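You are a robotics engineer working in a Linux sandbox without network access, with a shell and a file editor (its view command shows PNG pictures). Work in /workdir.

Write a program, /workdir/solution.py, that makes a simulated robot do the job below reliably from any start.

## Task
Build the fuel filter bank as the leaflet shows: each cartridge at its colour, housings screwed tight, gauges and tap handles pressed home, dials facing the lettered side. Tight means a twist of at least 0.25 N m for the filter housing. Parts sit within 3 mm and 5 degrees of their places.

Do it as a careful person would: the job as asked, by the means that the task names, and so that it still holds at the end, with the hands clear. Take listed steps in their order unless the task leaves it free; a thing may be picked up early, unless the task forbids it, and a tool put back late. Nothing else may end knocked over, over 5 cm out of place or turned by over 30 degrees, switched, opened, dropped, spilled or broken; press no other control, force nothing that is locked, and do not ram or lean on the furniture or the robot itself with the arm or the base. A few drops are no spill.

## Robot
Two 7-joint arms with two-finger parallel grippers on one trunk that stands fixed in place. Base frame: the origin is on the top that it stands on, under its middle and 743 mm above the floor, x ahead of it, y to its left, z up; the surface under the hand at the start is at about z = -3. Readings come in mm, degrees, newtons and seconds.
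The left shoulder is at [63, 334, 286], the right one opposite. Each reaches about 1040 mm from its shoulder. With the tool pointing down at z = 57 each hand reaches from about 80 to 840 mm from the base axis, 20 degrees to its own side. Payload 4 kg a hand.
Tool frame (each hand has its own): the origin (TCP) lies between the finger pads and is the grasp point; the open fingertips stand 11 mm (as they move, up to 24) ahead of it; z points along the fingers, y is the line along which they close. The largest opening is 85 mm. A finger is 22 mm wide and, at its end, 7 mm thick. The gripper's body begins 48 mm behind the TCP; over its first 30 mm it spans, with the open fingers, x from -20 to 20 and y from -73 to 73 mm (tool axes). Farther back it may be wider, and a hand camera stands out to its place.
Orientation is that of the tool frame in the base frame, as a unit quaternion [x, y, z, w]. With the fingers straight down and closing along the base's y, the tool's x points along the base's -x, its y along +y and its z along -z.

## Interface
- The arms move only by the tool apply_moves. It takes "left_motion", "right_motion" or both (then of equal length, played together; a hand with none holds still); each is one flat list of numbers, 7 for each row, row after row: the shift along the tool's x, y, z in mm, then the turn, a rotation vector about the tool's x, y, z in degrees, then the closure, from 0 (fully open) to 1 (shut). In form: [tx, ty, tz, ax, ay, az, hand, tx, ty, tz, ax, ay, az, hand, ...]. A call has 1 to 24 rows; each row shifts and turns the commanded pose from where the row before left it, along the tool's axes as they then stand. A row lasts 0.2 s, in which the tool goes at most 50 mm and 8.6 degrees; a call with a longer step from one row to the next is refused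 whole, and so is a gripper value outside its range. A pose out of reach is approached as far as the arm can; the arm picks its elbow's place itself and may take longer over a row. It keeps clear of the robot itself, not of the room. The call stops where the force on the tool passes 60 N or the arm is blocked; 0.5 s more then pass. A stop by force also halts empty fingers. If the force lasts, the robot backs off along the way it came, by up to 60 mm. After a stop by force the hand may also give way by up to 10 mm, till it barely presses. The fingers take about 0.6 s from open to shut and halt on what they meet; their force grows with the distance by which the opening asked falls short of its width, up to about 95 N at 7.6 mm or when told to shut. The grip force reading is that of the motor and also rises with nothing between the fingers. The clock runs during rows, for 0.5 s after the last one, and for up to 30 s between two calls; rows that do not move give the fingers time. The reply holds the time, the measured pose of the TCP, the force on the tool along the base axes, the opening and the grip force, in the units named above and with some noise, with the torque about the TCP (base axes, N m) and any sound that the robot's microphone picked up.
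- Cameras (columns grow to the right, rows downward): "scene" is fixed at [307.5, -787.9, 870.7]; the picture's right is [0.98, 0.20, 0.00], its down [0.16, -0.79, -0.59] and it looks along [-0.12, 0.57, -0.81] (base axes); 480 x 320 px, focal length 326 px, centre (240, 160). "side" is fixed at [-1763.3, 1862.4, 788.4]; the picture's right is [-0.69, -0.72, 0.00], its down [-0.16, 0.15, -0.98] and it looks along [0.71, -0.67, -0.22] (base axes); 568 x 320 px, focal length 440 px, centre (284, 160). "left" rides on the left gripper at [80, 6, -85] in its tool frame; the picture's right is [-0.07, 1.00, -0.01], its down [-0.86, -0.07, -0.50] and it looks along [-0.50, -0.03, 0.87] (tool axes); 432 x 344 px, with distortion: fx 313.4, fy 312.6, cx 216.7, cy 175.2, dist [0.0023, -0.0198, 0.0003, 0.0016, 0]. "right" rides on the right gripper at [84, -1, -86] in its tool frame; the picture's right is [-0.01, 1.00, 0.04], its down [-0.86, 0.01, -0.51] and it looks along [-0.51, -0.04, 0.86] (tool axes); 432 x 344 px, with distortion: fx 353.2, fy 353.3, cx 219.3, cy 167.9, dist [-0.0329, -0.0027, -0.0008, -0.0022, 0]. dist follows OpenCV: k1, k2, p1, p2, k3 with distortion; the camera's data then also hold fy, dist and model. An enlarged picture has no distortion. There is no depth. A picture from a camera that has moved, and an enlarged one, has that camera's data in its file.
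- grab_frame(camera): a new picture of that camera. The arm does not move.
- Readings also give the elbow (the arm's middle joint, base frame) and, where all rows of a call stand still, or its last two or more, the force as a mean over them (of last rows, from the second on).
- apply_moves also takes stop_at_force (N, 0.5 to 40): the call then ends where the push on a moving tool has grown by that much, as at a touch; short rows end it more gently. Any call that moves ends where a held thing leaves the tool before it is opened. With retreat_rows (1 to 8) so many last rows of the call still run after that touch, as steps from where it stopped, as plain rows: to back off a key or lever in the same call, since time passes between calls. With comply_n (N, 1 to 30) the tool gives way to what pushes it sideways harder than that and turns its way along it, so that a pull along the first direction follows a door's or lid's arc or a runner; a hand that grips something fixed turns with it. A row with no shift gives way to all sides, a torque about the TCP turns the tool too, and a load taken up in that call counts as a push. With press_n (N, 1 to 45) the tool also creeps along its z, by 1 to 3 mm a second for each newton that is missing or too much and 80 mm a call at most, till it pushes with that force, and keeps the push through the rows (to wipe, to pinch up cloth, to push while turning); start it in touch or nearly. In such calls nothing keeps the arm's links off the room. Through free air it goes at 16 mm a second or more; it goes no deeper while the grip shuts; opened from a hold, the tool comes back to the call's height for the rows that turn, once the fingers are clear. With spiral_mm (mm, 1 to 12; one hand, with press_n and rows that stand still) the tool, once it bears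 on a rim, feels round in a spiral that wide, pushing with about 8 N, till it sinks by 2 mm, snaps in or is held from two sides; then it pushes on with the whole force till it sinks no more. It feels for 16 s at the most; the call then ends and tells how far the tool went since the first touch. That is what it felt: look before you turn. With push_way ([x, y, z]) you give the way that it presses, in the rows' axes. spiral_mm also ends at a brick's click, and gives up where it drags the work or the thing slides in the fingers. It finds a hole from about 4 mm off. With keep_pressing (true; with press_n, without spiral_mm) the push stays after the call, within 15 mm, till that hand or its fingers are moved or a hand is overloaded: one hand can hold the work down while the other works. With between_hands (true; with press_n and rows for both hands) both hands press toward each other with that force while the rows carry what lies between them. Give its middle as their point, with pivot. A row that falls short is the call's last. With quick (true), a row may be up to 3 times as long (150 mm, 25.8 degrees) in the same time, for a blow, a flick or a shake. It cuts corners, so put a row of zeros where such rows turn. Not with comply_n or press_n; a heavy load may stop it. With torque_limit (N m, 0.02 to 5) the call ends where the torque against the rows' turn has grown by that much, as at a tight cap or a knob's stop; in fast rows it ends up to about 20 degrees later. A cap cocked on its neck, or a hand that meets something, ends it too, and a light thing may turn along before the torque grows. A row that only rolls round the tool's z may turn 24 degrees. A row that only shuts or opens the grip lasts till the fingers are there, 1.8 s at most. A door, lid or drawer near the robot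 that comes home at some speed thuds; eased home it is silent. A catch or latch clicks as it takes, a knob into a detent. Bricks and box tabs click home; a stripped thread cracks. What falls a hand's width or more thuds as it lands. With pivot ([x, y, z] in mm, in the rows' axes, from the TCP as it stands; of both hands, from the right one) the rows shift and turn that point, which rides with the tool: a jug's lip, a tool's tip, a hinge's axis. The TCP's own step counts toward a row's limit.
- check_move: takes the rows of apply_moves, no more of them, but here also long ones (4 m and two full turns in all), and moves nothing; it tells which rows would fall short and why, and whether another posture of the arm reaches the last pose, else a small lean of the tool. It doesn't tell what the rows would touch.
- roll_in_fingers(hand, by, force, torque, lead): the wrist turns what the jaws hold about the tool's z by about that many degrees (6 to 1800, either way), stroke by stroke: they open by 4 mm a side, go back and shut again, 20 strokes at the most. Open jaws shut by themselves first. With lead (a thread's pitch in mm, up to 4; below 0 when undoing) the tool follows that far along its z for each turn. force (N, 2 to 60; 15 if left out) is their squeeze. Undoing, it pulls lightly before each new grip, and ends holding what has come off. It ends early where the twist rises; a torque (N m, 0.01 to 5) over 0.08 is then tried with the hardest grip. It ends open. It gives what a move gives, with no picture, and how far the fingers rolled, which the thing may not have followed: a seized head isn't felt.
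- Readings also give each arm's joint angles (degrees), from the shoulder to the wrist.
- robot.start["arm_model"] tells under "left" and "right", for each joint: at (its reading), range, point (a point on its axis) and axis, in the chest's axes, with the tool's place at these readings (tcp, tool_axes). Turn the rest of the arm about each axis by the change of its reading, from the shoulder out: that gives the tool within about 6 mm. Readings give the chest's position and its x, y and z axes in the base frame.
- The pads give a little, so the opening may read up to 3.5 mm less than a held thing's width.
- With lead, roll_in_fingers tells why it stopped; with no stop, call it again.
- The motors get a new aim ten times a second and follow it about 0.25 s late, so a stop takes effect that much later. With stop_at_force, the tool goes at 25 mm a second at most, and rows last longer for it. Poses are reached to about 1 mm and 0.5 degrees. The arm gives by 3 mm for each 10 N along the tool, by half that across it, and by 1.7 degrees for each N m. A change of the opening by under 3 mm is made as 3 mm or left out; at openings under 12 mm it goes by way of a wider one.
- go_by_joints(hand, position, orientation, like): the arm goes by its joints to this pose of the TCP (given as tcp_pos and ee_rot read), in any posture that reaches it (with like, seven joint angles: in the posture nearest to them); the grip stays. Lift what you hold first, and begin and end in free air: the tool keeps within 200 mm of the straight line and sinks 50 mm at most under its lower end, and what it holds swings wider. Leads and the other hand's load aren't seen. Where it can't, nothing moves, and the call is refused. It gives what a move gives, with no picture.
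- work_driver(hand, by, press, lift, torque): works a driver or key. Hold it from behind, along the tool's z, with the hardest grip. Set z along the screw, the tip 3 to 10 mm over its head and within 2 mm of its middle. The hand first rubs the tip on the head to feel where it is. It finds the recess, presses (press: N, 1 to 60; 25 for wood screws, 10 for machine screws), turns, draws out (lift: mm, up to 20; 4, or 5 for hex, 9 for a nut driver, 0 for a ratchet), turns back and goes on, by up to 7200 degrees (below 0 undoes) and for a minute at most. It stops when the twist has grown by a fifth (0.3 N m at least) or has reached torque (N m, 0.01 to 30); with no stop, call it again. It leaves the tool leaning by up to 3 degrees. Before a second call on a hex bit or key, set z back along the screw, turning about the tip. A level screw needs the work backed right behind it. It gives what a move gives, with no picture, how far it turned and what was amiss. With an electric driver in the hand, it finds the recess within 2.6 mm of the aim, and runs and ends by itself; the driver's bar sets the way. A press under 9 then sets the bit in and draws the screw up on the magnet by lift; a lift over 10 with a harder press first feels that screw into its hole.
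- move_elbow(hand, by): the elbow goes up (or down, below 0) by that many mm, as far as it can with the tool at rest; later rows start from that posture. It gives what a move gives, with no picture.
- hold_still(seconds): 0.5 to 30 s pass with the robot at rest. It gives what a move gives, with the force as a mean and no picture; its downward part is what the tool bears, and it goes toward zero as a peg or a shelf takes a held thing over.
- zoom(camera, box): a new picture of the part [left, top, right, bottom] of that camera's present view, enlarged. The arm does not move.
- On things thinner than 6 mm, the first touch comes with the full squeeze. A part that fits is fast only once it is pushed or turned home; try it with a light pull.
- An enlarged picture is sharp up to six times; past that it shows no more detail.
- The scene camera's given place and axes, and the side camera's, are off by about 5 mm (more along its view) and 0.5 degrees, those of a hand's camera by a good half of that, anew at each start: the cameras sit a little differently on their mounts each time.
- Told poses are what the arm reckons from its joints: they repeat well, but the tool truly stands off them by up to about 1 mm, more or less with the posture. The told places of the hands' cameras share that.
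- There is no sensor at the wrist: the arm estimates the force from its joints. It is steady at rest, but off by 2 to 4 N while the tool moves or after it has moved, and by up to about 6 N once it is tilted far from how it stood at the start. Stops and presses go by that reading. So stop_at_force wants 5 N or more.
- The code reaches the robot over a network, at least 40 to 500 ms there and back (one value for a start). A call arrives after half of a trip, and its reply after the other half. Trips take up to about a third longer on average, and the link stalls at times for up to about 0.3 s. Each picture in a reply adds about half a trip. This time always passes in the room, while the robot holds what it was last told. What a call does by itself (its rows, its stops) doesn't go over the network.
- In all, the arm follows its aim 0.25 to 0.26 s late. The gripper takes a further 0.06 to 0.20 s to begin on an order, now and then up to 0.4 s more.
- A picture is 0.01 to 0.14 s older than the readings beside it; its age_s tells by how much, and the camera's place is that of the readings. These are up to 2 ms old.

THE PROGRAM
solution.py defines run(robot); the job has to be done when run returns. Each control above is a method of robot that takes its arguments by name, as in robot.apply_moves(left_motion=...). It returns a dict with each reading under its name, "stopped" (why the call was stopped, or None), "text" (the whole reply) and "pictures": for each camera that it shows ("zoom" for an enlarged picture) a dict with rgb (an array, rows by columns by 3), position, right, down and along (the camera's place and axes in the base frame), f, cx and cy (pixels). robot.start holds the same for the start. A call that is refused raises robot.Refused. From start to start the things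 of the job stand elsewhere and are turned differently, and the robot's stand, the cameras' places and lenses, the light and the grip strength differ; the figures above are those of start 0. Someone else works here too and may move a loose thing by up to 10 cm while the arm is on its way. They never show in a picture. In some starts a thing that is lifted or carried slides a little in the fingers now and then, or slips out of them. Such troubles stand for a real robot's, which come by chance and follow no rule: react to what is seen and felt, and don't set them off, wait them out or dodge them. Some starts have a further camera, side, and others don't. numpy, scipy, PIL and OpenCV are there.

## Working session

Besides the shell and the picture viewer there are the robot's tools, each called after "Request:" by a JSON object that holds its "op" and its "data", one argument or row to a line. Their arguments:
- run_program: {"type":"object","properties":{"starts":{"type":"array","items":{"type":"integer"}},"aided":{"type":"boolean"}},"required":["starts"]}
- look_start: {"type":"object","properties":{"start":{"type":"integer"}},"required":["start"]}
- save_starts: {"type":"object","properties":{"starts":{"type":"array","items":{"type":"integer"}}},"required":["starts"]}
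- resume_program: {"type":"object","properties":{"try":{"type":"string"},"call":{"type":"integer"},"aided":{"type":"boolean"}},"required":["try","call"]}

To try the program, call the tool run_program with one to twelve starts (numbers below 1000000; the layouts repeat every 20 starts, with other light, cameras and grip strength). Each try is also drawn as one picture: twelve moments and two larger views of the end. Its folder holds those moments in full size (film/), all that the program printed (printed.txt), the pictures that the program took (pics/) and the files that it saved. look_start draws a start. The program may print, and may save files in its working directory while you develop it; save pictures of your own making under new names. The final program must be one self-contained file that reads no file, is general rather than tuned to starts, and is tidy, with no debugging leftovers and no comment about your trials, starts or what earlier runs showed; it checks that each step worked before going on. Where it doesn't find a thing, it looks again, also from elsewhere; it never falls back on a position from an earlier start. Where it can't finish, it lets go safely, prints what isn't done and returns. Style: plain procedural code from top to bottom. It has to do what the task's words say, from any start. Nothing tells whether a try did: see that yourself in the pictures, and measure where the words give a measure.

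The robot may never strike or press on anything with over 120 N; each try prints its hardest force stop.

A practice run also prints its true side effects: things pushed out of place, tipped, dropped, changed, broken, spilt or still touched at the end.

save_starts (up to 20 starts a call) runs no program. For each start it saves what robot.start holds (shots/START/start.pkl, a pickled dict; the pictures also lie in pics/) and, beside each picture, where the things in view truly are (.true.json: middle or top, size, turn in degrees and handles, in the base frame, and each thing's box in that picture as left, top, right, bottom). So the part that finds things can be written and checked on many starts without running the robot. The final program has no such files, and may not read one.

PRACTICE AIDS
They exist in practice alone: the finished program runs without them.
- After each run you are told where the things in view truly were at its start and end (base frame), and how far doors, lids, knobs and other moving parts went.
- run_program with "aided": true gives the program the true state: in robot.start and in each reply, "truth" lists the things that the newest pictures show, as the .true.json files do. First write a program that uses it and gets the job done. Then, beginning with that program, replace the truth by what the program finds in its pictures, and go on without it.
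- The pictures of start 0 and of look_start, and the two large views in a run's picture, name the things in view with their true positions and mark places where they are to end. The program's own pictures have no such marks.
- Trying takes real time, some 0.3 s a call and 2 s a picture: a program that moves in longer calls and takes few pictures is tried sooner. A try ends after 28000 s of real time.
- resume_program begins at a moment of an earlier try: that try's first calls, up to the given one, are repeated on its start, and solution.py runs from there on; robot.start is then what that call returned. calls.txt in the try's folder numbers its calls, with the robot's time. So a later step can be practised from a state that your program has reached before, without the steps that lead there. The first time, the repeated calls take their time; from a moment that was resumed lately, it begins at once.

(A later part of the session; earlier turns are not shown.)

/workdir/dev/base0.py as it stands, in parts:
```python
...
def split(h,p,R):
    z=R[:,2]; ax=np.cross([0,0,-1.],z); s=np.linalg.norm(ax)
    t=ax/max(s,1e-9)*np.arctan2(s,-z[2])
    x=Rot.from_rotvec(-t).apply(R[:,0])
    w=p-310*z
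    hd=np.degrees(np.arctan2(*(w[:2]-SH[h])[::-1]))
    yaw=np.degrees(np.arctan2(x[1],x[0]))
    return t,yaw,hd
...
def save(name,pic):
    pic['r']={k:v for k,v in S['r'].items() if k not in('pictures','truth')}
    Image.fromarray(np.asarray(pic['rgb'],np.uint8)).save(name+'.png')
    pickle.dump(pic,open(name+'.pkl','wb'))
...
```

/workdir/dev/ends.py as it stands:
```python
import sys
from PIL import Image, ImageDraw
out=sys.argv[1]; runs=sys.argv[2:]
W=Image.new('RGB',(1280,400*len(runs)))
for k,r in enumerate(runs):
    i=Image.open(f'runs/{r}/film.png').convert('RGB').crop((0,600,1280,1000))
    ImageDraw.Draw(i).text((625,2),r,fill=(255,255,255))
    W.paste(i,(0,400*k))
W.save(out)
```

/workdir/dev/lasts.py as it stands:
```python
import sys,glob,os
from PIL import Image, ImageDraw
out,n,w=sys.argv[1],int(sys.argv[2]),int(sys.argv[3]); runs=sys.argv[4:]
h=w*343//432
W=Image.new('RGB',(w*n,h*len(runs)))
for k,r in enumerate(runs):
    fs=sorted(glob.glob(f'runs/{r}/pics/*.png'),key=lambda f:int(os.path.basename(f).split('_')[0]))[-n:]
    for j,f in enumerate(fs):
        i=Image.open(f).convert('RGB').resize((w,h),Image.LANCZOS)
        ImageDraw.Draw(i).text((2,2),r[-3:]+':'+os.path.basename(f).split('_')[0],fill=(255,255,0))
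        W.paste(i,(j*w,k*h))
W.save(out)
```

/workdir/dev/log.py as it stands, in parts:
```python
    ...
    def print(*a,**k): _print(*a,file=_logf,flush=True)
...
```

Request:
{"op": "run_program", "data": {
  "starts": [238,240,241,242,243,244,245,246]
}}

```text
start 238: the program ran to its end; ended at 2758 s after 1272 calls; force stops 0; side effects: none; picture: runs/063_start238/film.png
truly, at the start (base frame, mm): core tube middle [329.0, -401.0, 34.0], turned -153.0 degrees; coarse cartridge middle [144.0, 34.0, 25.0], turned 70.0 degrees; end plug middle [168.0, -306.0, 4.0], turned -126.0 degrees; seal ring middle [226.0, -552.0, 10.0], turned -46.0 degrees; core tube middle [342.0, -436.0, 34.0], turned -33.0 degrees; medium cartridge middle [351.0, 156.0, 25.0], turned -163.0 degrees; end plug middle [362.0, -186.0, 4.0], turned -38.0 degrees; seal ring middle [268.0, -608.0, 10.0], turned -52.0 degrees; core tube middle [383.0, -496.0, 34.0], turned -63.0 degrees; fine cartridge middle [323.0, 296.0, 25.0], turned 28.0 degrees; end plug middle [211.0, -216.0, 4.0], turned 115.0 degrees; filter housing middle [450.0, 211.0, 16.0], turned -63.0 degrees; filter housing middle [147.0, 140.0, 42.0], turned -99.0 degrees; filter housing middle [390.0, 37.0, 16.0], turned 32.0 degrees; pressure gauge middle [449.0, -434.0, 1.0], turned 173.0 degrees; red tap handle middle [138.0, 254.0, -1.0], turned -9.0 degrees
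truly, at the end (base frame, mm): seal ring middle [293.0, -166.0, 27.0], turned 146.0 degrees; core tube middle [279.0, -11.0, 74.0], turned -58.0 degrees; coarse cartridge middle [279.0, -11.0, 74.0], turned 96.0 degrees; end plug middle [294.0, -167.0, 108.0], turned -173.0 degrees; core tube middle [286.0, -89.0, 74.0], turned 106.0 degrees; medium cartridge middle [286.0, -89.0, 74.0], turned -109.0 degrees; end plug middle [280.0, -11.0, 108.0], turned -32.0 degrees; core tube middle [294.0, -166.0, 74.0], turned 78.0 degrees; fine cartridge middle [293.0, -167.0, 74.0], turned -31.0 degrees; end plug middle [286.0, -89.0, 108.0], turned 158.0 degrees; filter housing middle [293.0, -166.0, 79.0], turned -106.0 degrees; filter housing middle [280.0, -12.0, 79.0], turned -85.0 degrees; filter housing middle [286.0, -89.0, 79.0], turned -112.0 degrees; pressure gauge middle [299.0, 48.0, 60.0], turned -84.0 degrees; red tap handle middle [250.0, 44.0, 50.0], turned 95.0 degrees; pressure gauge middle [323.0, -221.0, 60.0], turned -85.0 degrees
Setback with a ring: the right arm was stopped (stopped in row 5 (right hand): the held thing left the tool; the commanded pose is now the measured one).
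Setback with a ring: the right arm was stopped (stopped in row 5 (right hand): the held thing left the tool; the commanded pose is now the measured one).
Setback with a ring: the ring slipped out.
Setback with a ring: the left arm was stopped (stopped (left hand): the held thing left the tool; the commanded pose is now the measured one).
Setback with a ring: the ring is not on its seat.
The filter bank is built.

start 240: the program ran to its end; ended at 2424 s after 1098 calls; force stops 0; side effects: none; picture: runs/063_start240/film.png
truly, at the start (base frame, mm): seal ring middle [206.0, -330.0, 16.0], turned 70.0 degrees; core tube middle [360.0, -327.0, 39.0], turned -168.0 degrees; coarse cartridge middle [389.0, 304.0, 30.0], turned 51.0 degrees; end plug middle [220.0, -141.0, 10.0], turned -14.0 degrees; seal ring middle [207.0, -399.0, 16.0], turned 102.0 degrees; core tube middle [394.0, -404.0, 39.0], turned 104.0 degrees; medium cartridge middle [301.0, 187.0, 30.0], turned -146.0 degrees; end plug middle [475.0, -514.0, 10.0], turned 169.0 degrees; seal ring middle [202.0, -475.0, 16.0], turned 94.0 degrees; core tube middle [371.0, -479.0, 39.0], turned -7.0 degrees; fine cartridge middle [429.0, 238.0, 30.0], turned 20.0 degrees; end plug middle [360.0, -161.0, 10.0], turned -41.0 degrees; filter housing middle [308.0, 428.0, 47.0], turned -115.0 degrees; filter housing middle [556.0, 261.0, 21.0], turned 138.0 degrees; filter housing middle [410.0, 153.0, 21.0], turned -70.0 degrees; pressure gauge middle [305.0, -328.0, 16.0], turned 2.0 degrees
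truly, at the end (base frame, mm): core tube middle [265.0, 34.0, 78.0], turned -137.0 degrees; coarse cartridge middle [265.0, 34.0, 78.0], turned -27.0 degrees; end plug middle [279.0, -117.0, 112.0], turned -18.0 degrees; seal ring middle [272.0, -42.0, 33.0], turned -127.0 degrees; core tube middle [272.0, -42.0, 78.0], turned 133.0 degrees; medium cartridge middle [271.0, -42.0, 78.0], turned -107.0 degrees; end plug middle [272.0, -42.0, 112.0], turned -179.0 degrees; seal ring middle [279.0, -118.0, 33.0], turned 176.0 degrees; core tube middle [279.0, -118.0, 78.0], turned 46.0 degrees; fine cartridge middle [279.0, -118.0, 78.0], turned 74.0 degrees; end plug middle [265.0, 34.0, 112.0], turned -8.0 degrees; filter housing middle [265.0, 34.0, 84.0], turned 6.0 degrees; filter housing middle [279.0, -118.0, 84.0], turned -41.0 degrees; filter housing middle [272.0, -42.0, 84.0], turned 140.0 degrees; pressure gauge middle [308.0, -172.0, 65.0], turned -86.0 degrees; red tap handle middle [236.0, 89.0, 55.0], turned -85.0 degrees
Setback with a tube: a part is no longer where it was.
Setback with a tube: a part is no longer where it was.
Setback with a tube: a part is no longer where it was.
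Setback with a handle: the right hand missed the handle.
Setback with a handle: a part is no longer where it was.
The filter bank is built.

start 241: the program ran to its end; ended at 2045 s after 1077 calls; force stops 0; side effects: none; picture: runs/063_start241/film.png
truly, at the start (base frame, mm): seal ring middle [242.0, -398.0, 13.0], turned 76.0 degrees; core tube middle [443.0, -434.0, 37.0], turned 154.0 degrees; coarse cartridge middle [329.0, 93.0, 28.0], turned 85.0 degrees; end plug middle [334.0, -298.0, 7.0], turned 51.0 degrees; seal ring middle [230.0, -468.0, 13.0], turned 68.0 degrees; core tube middle [414.0, -506.0, 37.0], turned -110.0 degrees; medium cartridge middle [441.0, 55.0, 28.0], turned -146.0 degrees; end plug middle [429.0, -295.0, 7.0], turned 63.0 degrees; seal ring middle [221.0, -542.0, 13.0], turned 91.0 degrees; core tube middle [378.0, -584.0, 37.0], turned -15.0 degrees; fine cartridge middle [304.0, 251.0, 28.0], turned 145.0 degrees; end plug middle [160.0, -310.0, 7.0], turned -164.0 degrees; filter housing middle [433.0, 386.0, 18.0], turned 169.0 degrees; filter housing middle [513.0, 198.0, 18.0], turned -37.0 degrees; filter housing middle [440.0, -44.0, 18.0], turned 85.0 degrees; pressure gauge middle [461.0, -481.0, 8.0], turned -17.0 degrees
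truly, at the end (base frame, mm): seal ring middle [296.0, -37.0, 31.0], turned -179.0 degrees; core tube middle [296.0, -37.0, 78.0], turned 157.0 degrees; coarse cartridge middle [297.0, -37.0, 78.0], turned 124.0 degrees; end plug middle [297.0, -37.0, 114.0], turned 129.0 degrees; seal ring middle [289.0, -117.0, 31.0], turned 139.0 degrees; core tube middle [289.0, -116.0, 78.0], turned -96.0 degrees; medium cartridge middle [289.0, -116.0, 78.0], turned -92.0 degrees; end plug middle [289.0, -116.0, 114.0], turned 162.0 degrees; seal ring middle [281.0, -195.0, 31.0], turned 178.0 degrees; core tube middle [280.0, -196.0, 78.0], turned 0.0 degrees; fine cartridge middle [280.0, -196.0, 78.0], turned 49.0 degrees; end plug middle [281.0, -197.0, 114.0], turned 175.0 degrees; filter housing middle [280.0, -196.0, 84.0], turned 81.0 degrees; filter housing middle [297.0, -37.0, 84.0], turned 82.0 degrees; filter housing middle [288.0, -117.0, 84.0], turned 84.0 degrees; pressure gauge middle [299.0, -258.0, 64.0], turned -96.0 degrees
Setback with a ring: there is no way to the seat.
The filter bank is built.

start 242: the program ran to its end; ended at 2226 s after 1007 calls; force stops 0; side effects: none; picture: runs/063_start242/film.png
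truly, at the start (base frame, mm): seal ring middle [320.0, -525.0, 13.0], turned 121.0 degrees; core tube middle [526.0, -464.0, 40.0], turned -120.0 degrees; coarse cartridge middle [278.0, 127.0, 29.0], turned -11.0 degrees; end plug middle [569.0, -506.0, 6.0], turned 107.0 degrees; seal ring middle [330.0, -599.0, 13.0], turned -83.0 degrees; core tube middle [517.0, -544.0, 40.0], turned 97.0 degrees; medium cartridge middle [333.0, 196.0, 29.0], turned -174.0 degrees; end plug middle [212.0, -385.0, 6.0], turned 48.0 degrees; seal ring middle [353.0, -681.0, 13.0], turned -73.0 degrees; core tube middle [525.0, -641.0, 40.0], turned 155.0 degrees; fine cartridge middle [236.0, 54.0, 29.0], turned -56.0 degrees; end plug middle [349.0, -399.0, 13.0], turned 112.0 degrees; filter housing middle [233.0, 312.0, 19.0], turned 2.0 degrees; filter housing middle [397.0, 132.0, 49.0], turned -87.0 degrees; filter housing middle [404.0, 16.0, 19.0], turned -42.0 degrees; pressure gauge middle [455.0, -417.0, 3.0], turned -48.0 degrees
truly, at the end (base frame, mm): seal ring middle [285.0, -121.0, 33.0], turned -153.0 degrees; core tube middle [285.0, -121.0, 85.0], turned -14.0 degrees; coarse cartridge middle [285.0, -121.0, 85.0], turned 27.0 degrees; end plug middle [286.0, -121.0, 124.0], turned -127.0 degrees; seal ring middle [294.0, -209.0, 33.0], turned -10.0 degrees; core tube middle [294.0, -209.0, 85.0], turned -127.0 degrees; medium cartridge middle [294.0, -209.0, 85.0], turned 107.0 degrees; end plug middle [294.0, -209.0, 124.0], turned 107.0 degrees; seal ring middle [304.0, -296.0, 33.0], turned 35.0 degrees; core tube middle [304.0, -296.0, 85.0], turned -85.0 degrees; fine cartridge middle [304.0, -297.0, 85.0], turned -154.0 degrees; end plug middle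 [305.0, -296.0, 124.0], turned -149.0 degrees; filter housing middle [304.0, -296.0, 91.0], turned -52.0 degrees; filter housing middle [285.0, -121.0, 91.0], turned -97.0 degrees; filter housing middle [294.0, -209.0, 91.0], turned -164.0 degrees; pressure gauge middle [338.0, -358.0, 69.0], turned -84.0 degrees
Setback with a housing: a part is no longer where it was.
The filter bank is built.

start 243: the program ran to its end; ended at 2492 s after 1091 calls; force stops 0; side effects: none; picture: runs/063_start243/film.png
truly, at the start (base frame, mm): seal ring middle [236.0, -324.0, 11.0], turned -81.0 degrees; core tube middle [399.0, -303.0, 34.0], turned 139.0 degrees; coarse cartridge middle [390.0, 392.0, 25.0], turned 29.0 degrees; end plug middle [132.0, -145.0, 5.0], turned 83.0 degrees; seal ring middle [252.0, -391.0, 11.0], turned -57.0 degrees; core tube middle [407.0, -348.0, 34.0], turned -94.0 degrees; medium cartridge middle [173.0, 311.0, 25.0], turned -95.0 degrees; end plug middle [398.0, -76.0, 5.0], turned 147.0 degrees; seal ring middle [256.0, -458.0, 11.0], turned 115.0 degrees; core tube middle [428.0, -450.0, 34.0], turned -172.0 degrees; fine cartridge middle [208.0, 201.0, 25.0], turned -21.0 degrees; end plug middle [225.0, -241.0, 5.0], turned -130.0 degrees; filter housing middle [276.0, 453.0, 16.0], turned -6.0 degrees; filter housing middle [406.0, 310.0, 16.0], turned -25.0 degrees; filter housing middle [474.0, 167.0, 16.0], turned 101.0 degrees; pressure gauge middle [337.0, -394.0, 11.0], turned 176.0 degrees
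truly, at the end (base frame, mm): seal ring middle [286.0, 26.0, 28.0], turned 13.0 degrees; core tube middle [286.0, 26.0, 73.0], turned 163.0 degrees; coarse cartridge middle [286.0, 26.0, 73.0], turned -95.0 degrees; end plug middle [275.0, -126.0, 107.0], turned 135.0 degrees; seal ring middle [281.0, -50.0, 28.0], turned 42.0 degrees; core tube middle [280.0, -49.0, 73.0], turned -9.0 degrees; medium cartridge middle [280.0, -50.0, 73.0], turned -87.0 degrees; end plug middle [286.0, 26.0, 107.0], turned 101.0 degrees; seal ring middle [275.0, -125.0, 28.0], turned 165.0 degrees; core tube middle [275.0, -125.0, 73.0], turned -57.0 degrees; fine cartridge middle [275.0, -126.0, 73.0], turned -9.0 degrees; end plug middle [281.0, -50.0, 107.0], turned -76.0 degrees; filter housing middle [275.0, -126.0, 79.0], turned -158.0 degrees; filter housing middle [280.0, -50.0, 79.0], turned 10.0 degrees; filter housing middle [286.0, 26.0, 79.0], turned -1.0 degrees; pressure gauge middle [295.0, -184.0, 60.0], turned -92.0 degrees
Setback with a gauge: a part is no longer where it was.
The filter bank is built.

start 244: the program ran to its end; ended at 2179 s after 1134 calls; force stops 0; side effects: none; picture: runs/063_start244/film.png
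truly, at the start (base frame, mm): seal ring middle [219.0, -234.0, 11.0], turned -111.0 degrees; core tube middle [407.0, -232.0, 35.0], turned -11.0 degrees; coarse cartridge middle [299.0, 360.0, 25.0], turned -145.0 degrees; end plug middle [210.0, -451.0, 4.0], turned -70.0 degrees; seal ring middle [210.0, -306.0, 11.0], turned 103.0 degrees; core tube middle [382.0, -304.0, 35.0], turned -143.0 degrees; medium cartridge middle [327.0, 445.0, 25.0], turned -91.0 degrees; end plug middle [430.0, -13.0, 4.0], turned 64.0 degrees; seal ring middle [200.0, -377.0, 11.0], turned 97.0 degrees; core tube middle [407.0, -391.0, 35.0], turned -101.0 degrees; fine cartridge middle [352.0, 241.0, 25.0], turned -35.0 degrees; end plug middle [432.0, -387.0, 4.0], turned -93.0 degrees; filter housing middle [458.0, 502.0, 16.0], turned 114.0 degrees; filter housing middle [422.0, 351.0, 16.0], turned 147.0 degrees; filter housing middle [414.0, 148.0, 16.0], turned 160.0 degrees; pressure gauge middle [473.0, -250.0, 1.0], turned 113.0 degrees
truly, at the end (base frame, mm): core tube middle [263.0, 107.0, 76.0], turned -65.0 degrees; coarse cartridge middle [263.0, 107.0, 76.0], turned -83.0 degrees; end plug middle [253.0, -51.0, 111.0], turned -61.0 degrees; seal ring middle [258.0, 27.0, 28.0], turned 125.0 degrees; core tube middle [258.0, 28.0, 76.0], turned -105.0 degrees; medium cartridge middle [258.0, 28.0, 76.0], turned -105.0 degrees; end plug middle [263.0, 106.0, 111.0], turned 87.0 degrees; seal ring middle [252.0, -51.0, 28.0], turned -80.0 degrees; fine cartridge middle [253.0, -52.0, 76.0], turned -39.0 degrees; end plug middle [258.0, 29.0, 111.0], turned -87.0 degrees; filter housing middle [253.0, -52.0, 81.0], turned -19.0 degrees; filter housing middle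 [258.0, 28.0, 81.0], turned -15.0 degrees; filter housing middle [262.0, 107.0, 81.0], turned -13.0 degrees; pressure gauge middle [291.0, 165.0, 61.0], turned -94.0 degrees; red tap handle middle [241.0, 168.0, 51.0], turned 86.0 degrees; pressure gauge middle [274.0, -112.0, 61.0], turned -94.0 degrees
Setback with a ring: there is no way to the seat.
Setback with a ring: a part lies otherwise than it seemed.
Setback with a ring: the left hand missed the ring.
Setback with a ring: the left hand missed the ring.
Setback with a ring: the right hand missed the ring.
Setback with a ring: a part lies otherwise than it seemed.
Setback with a tube: a part is no longer where it was.
The filter bank is built.

start 245: the program ran to its end; ended at 2193 s after 1039 calls; force stops 0; side effects: none; picture: runs/063_start245/film.png
truly, at the start (base frame, mm): seal ring middle [189.0, -248.0, 16.0], turned -73.0 degrees; core tube middle [376.0, -263.0, 39.0], turned 127.0 degrees; coarse cartridge middle [194.0, 248.0, 30.0], turned -150.0 degrees; end plug middle [329.0, -199.0, 10.0], turned 122.0 degrees; seal ring middle [187.0, -315.0, 16.0], turned -92.0 degrees; core tube middle [349.0, -342.0, 39.0], turned 175.0 degrees; medium cartridge middle [296.0, 202.0, 30.0], turned 41.0 degrees; end plug middle [125.0, -268.0, 10.0], turned -26.0 degrees; seal ring middle [194.0, -386.0, 16.0], turned 100.0 degrees; core tube middle [357.0, -374.0, 39.0], turned -78.0 degrees; fine cartridge middle [189.0, 503.0, 30.0], turned 170.0 degrees; end plug middle [296.0, -393.0, 19.0], turned 21.0 degrees; filter housing middle [333.0, 398.0, 21.0], turned -100.0 degrees; filter housing middle [455.0, 324.0, 21.0], turned 110.0 degrees; filter housing middle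 [417.0, 133.0, 21.0], turned -116.0 degrees; pressure gauge middle [270.0, -281.0, 16.0], turned -49.0 degrees
truly, at the end (base frame, mm): seal ring middle [249.0, -83.0, 33.0], turned -152.0 degrees; coarse cartridge middle [267.0, 69.0, 79.0], turned -131.0 degrees; end plug middle [258.0, -6.0, 113.0], turned -156.0 degrees; medium cartridge middle [258.0, -7.0, 79.0], turned 55.0 degrees; end plug middle [250.0, -83.0, 113.0], turned -54.0 degrees; fine cartridge middle [249.0, -82.0, 79.0], turned -70.0 degrees; end plug middle [267.0, 70.0, 113.0], turned -22.0 degrees; filter housing middle [249.0, -83.0, 84.0], turned 117.0 degrees; filter housing middle [267.0, 70.0, 84.0], turned 119.0 degrees; filter housing middle [258.0, -7.0, 84.0], turned 118.0 degrees; pressure gauge middle [267.0, -142.0, 65.0], turned -97.0 degrees; red tap handle middle [250.0, 129.0, 55.0], turned -97.0 degrees; pressure gauge middle [298.0, 123.0, 65.0], turned -97.0 degrees; green tap handle middle [219.0, -136.0, 55.0], turned -97.0 degrees; filter parts board middle [275.0, -318.0, 10.0], turned -91.0 degrees
Setback with a ring: a part lies otherwise than it seemed.
The filter bank is built.

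start 246: the program ran to its end; ended at 2255 s after 1140 calls; force stops 0; side effects: none; picture: runs/063_start246/film.png
truly, at the start (base frame, mm): seal ring middle [108.0, -58.0, 15.0], turned -49.0 degrees; core tube middle [273.0, 59.0, 39.0], turned -115.0 degrees; coarse cartridge middle [288.0, 812.0, 29.0], turned -143.0 degrees; end plug middle [521.0, 21.0, 8.0], turned -64.0 degrees; seal ring middle [145.0, -114.0, 15.0], turned -73.0 degrees; core tube middle [283.0, -18.0, 39.0], turned -109.0 degrees; medium cartridge middle [360.0, 671.0, 29.0], turned -12.0 degrees; end plug middle [471.0, 146.0, 8.0], turned 103.0 degrees; seal ring middle [185.0, -182.0, 15.0], turned -68.0 degrees; core tube middle [330.0, -75.0, 39.0], turned -146.0 degrees; fine cartridge middle [405.0, 575.0, 29.0], turned 65.0 degrees; end plug middle [439.0, -190.0, 8.0], turned -123.0 degrees; filter housing middle [525.0, 752.0, 20.0], turned -136.0 degrees; filter housing middle [504.0, 623.0, 20.0], turned -164.0 degrees; filter housing middle [494.0, 521.0, 20.0], turned -7.0 degrees; pressure gauge middle [207.0, -3.0, 15.0], turned -55.0 degrees
truly, at the end (base frame, mm): core tube middle [294.0, 386.0, 80.0], turned 13.0 degrees; coarse cartridge middle [294.0, 385.0, 80.0], turned 127.0 degrees; end plug middle [294.0, 385.0, 116.0], turned 65.0 degrees; seal ring middle [289.0, 306.0, 32.0], turned -154.0 degrees; core tube middle [284.0, 225.0, 80.0], turned -25.0 degrees; medium cartridge middle [288.0, 305.0, 80.0], turned -113.0 degrees; end plug middle [289.0, 305.0, 116.0], turned -179.0 degrees; seal ring middle [294.0, 385.0, 32.0], turned 102.0 degrees; core tube middle [289.0, 305.0, 80.0], turned -42.0 degrees; fine cartridge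 middle [284.0, 225.0, 80.0], turned -18.0 degrees; end plug middle [285.0, 225.0, 116.0], turned 3.0 degrees; filter housing middle [284.0, 225.0, 86.0], turned -131.0 degrees; filter housing middle [294.0, 386.0, 86.0], turned -1.0 degrees; filter housing middle [289.0, 306.0, 86.0], turned -83.0 degrees; pressure gauge middle [306.0, 164.0, 66.0], turned -92.0 degrees; red tap handle middle [272.0, 447.0, 56.0], turned -94.0 degrees
Setback with a housing: the left arm was stopped (stopped in row 5 (left hand): the held thing left the tool; the commanded pose is now the measured one).
The filter bank is built.
```

```bash
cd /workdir
python3 dev/ends.py /tmp/e1.png 063_start238 063_start240 063_start241 063_start242 && python3 dev/ends.py /tmp/e2.png 063_start243 063_start244 063_start245 063_start246 && python3 dev/lasts.py /tmp/l.png 3 220 063_start238 063_start240 063_start241 063_start242 063_start243 063_start244 063_start245 063_start246
grep -l "no way to the seat" runs/0[4-6]*/printed.txt; echo; for d in runs/05[0-2]_start20[145] runs/060_start22[145]; do echo $d; cat $d/printed.txt; done; grep -n "ATTEMPTS" src/*.py; sed -n '/^def fill/,/^def build/p' src/p7_job.py
```

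```text
runs/040_start103/printed.txt
runs/040_start106/printed.txt
runs/040_start118/printed.txt
runs/056_start180/printed.txt
runs/060_start220/printed.txt
runs/060_start221/printed.txt
runs/062_start237/printed.txt
runs/063_start241/printed.txt
runs/063_start244/printed.txt

runs/050_start201
The filter bank is built.
runs/051_start204
The filter bank is built.
runs/051_start205
Setback with a cartridge: the right arm was stopped (stopped in row 7 (right hand): the held thing left the tool; the commanded pose is now the measured one).
Setback with a handle: the handle slipped out.
Setback with a handle: the right arm was stopped (stopped (right hand): the held thing left the tool; the commanded pose is now the measured one).
The filter bank is built.
runs/060_start221
Setback with a ring: there is no way to the seat.
Setback with a housing: the left arm was stopped (stopped in row 7 (left hand): the held thing left the tool; the commanded pose is now the measured one).
The filter bank is built.
runs/060_start224
Setback with a ring: a part lies otherwise than it seemed.
Setback with a ring: the ring is not clearly seen in the fingers.
Setback with a ring: a part is no longer where it was.
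The filter bank is built.
runs/060_start225
The filter bank is built.
src/p7_job.py:5:ATTEMPTS = 15
src/p7_job.py:75:            seat["attempts"] = ATTEMPTS
src/p7_job.py:91:    while (left := [seat for seat in seats if not seat["home"]]) and left[0]["attempts"] < ATTEMPTS:
def fill(seat):
    """Makes one attempt to fit a part to a seat."""
    free_hands()
    if not seat["part"]:
        if W["lost_at"] or not loose_parts(seat):
            search()
        if not loose_parts(seat):
            seat["attempts"] = ATTEMPTS
            raise Setback("none is to be found")
        wanted = [part for part in loose_parts(seat) if off_seat(part["pose"], seat) < 25] or loose_parts(seat)
        plan = best_pick(wanted, seat)
        if not plan:
            return rearrange(wanted)
        pick_up(plan, wary=seat["attempts"] <= 2)
        if not plan["hold"]["top"]:
            hand_over(plan["hand"])
        insert(plan["hand"] if plan["hold"]["top"] else OTHER[plan["hand"]])
    secure(seat["part"])
    seat["home"] = True


def build(seats):
```

View /tmp/e1.png

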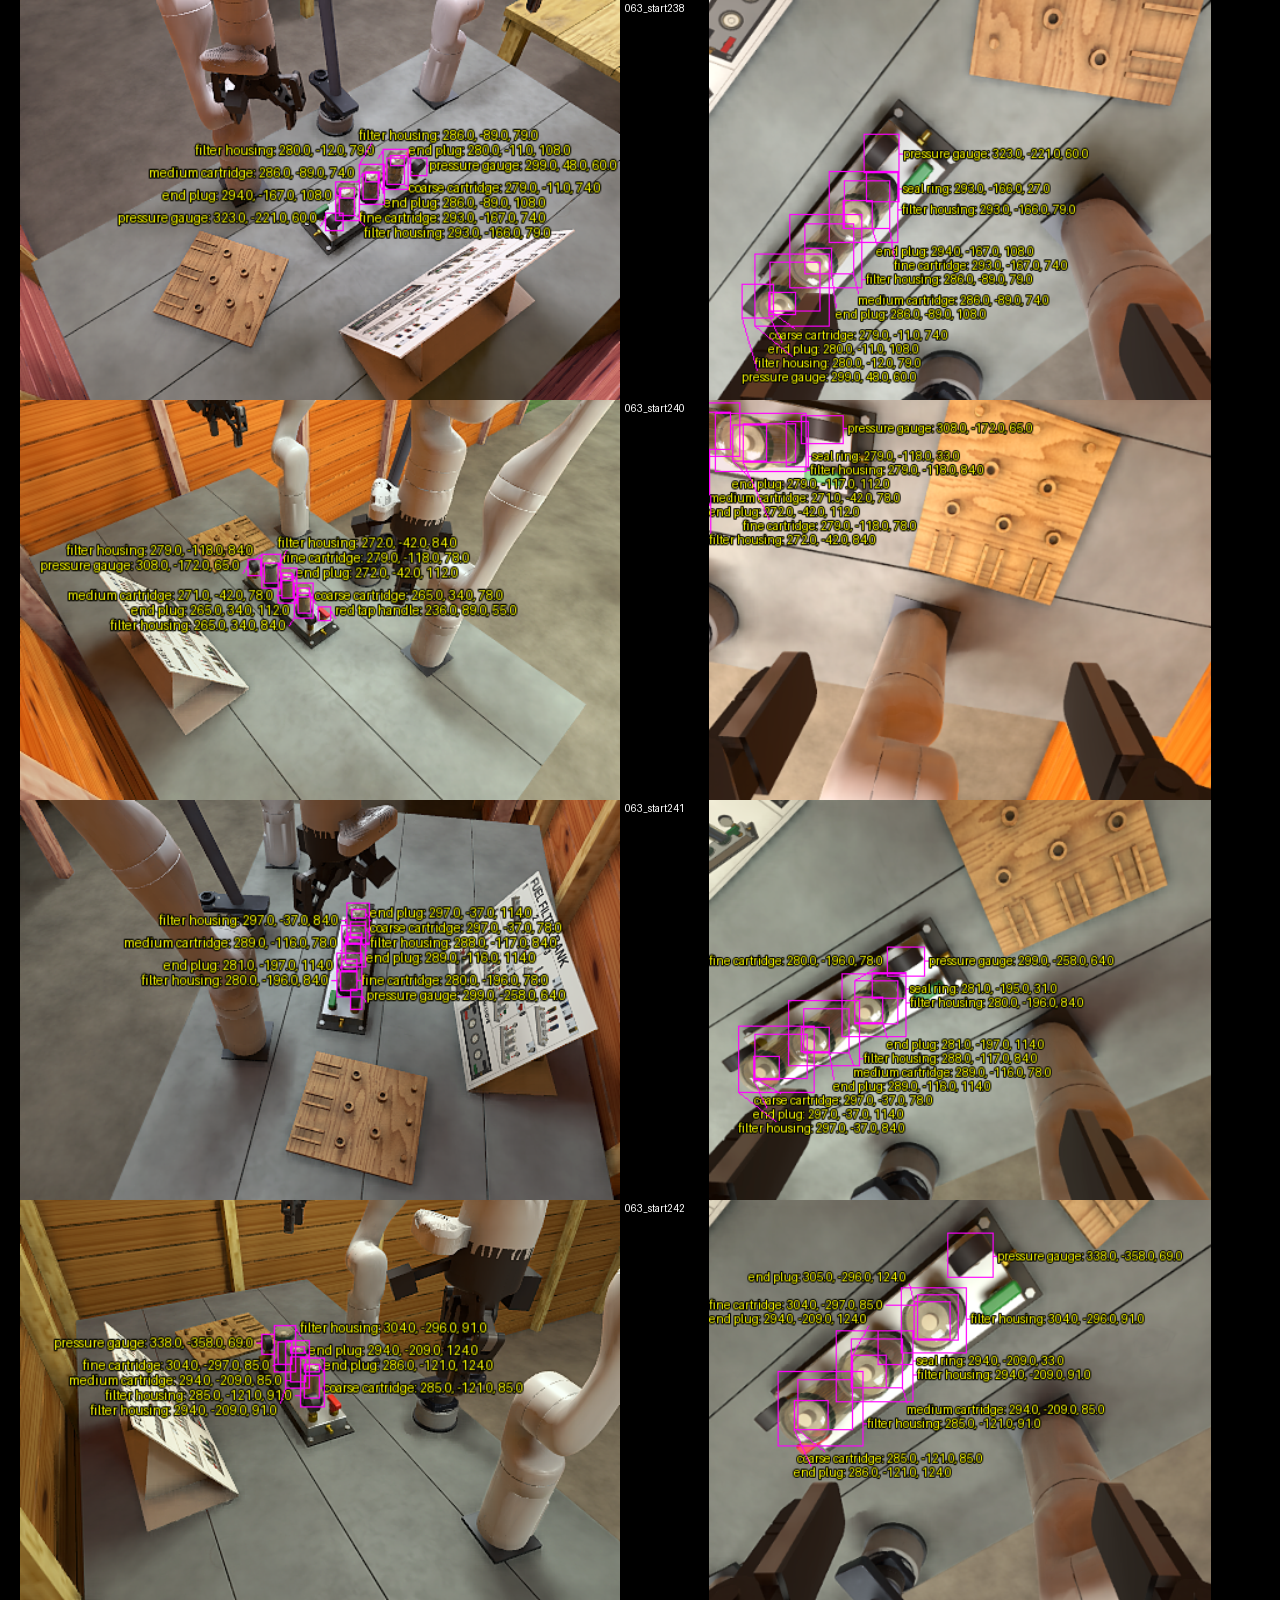

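View /tmp/e2.png

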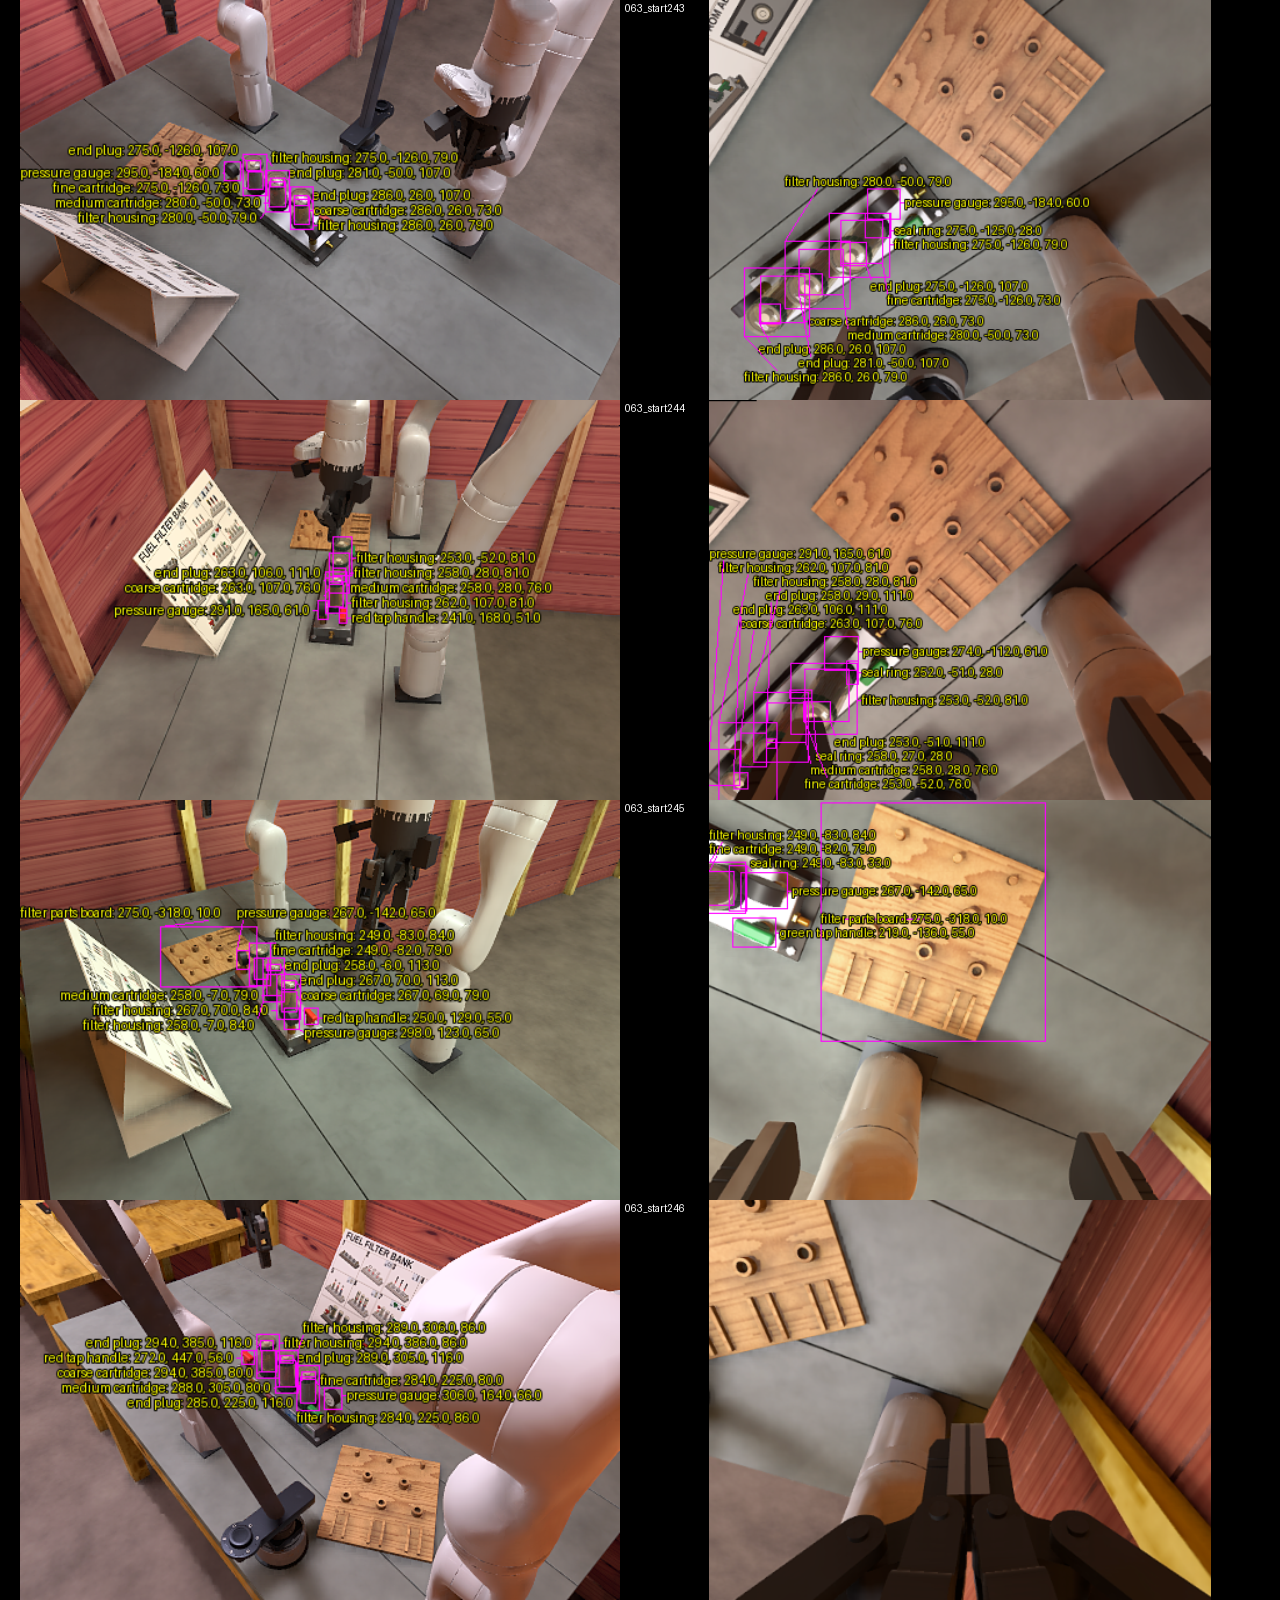

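View /tmp/l.png

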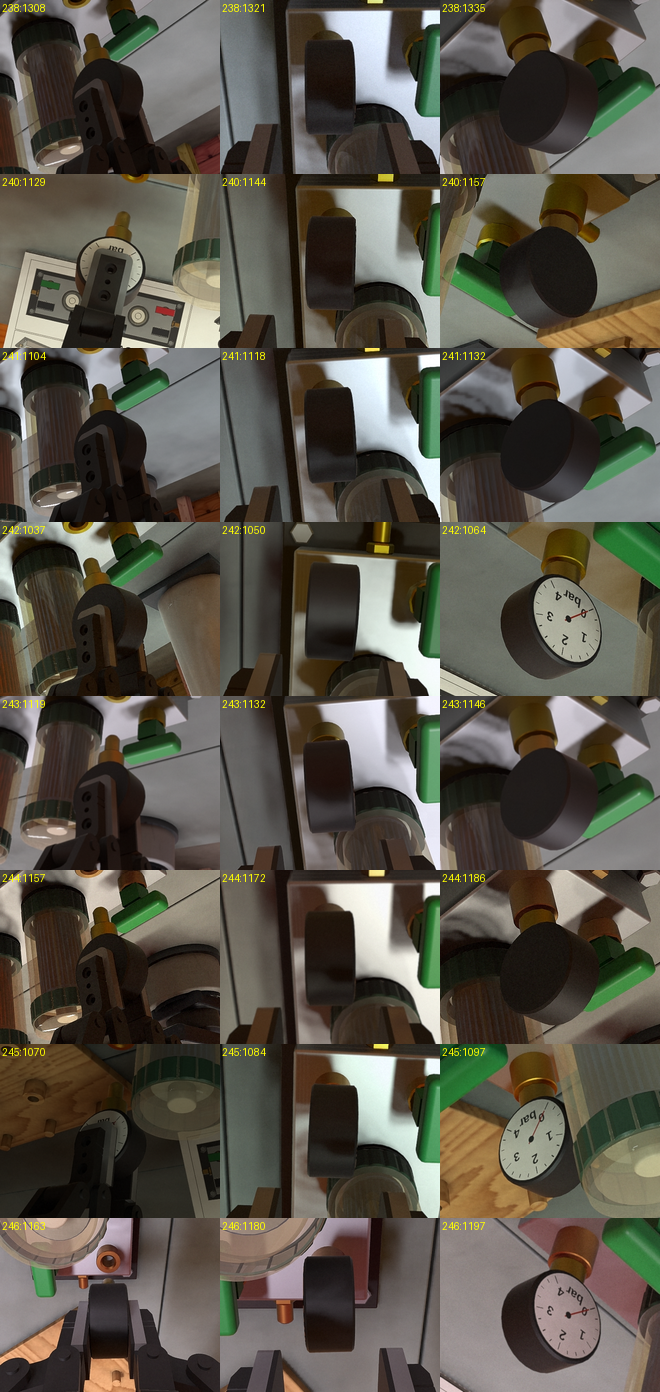

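```bash
cd /workdir && python3 - <<'E'
import glob,os
from PIL import Image, ImageDraw
fs=sorted(glob.glob('runs/063_start244/pics/*_zoom.png'),key=lambda f:int(os.path.basename(f).split('_')[0]))
fs=[f for f in fs if 100<int(os.path.basename(f).split('_')[0])<520][:48]
W=Image.new('RGB',(200*8,170*6))
for k,f in enumerate(fs):
    i=Image.open(f).convert('RGB'); i.thumbnail((200,170)); ImageDraw.Draw(i).text((2,2),os.path.basename(f)[:-4],fill=(255,255,0)); W.paste(i,(200*(k%8),170*(k//8)))
W.save('/tmp/a.png'); print(len(fs))
E
```

```text
48
```

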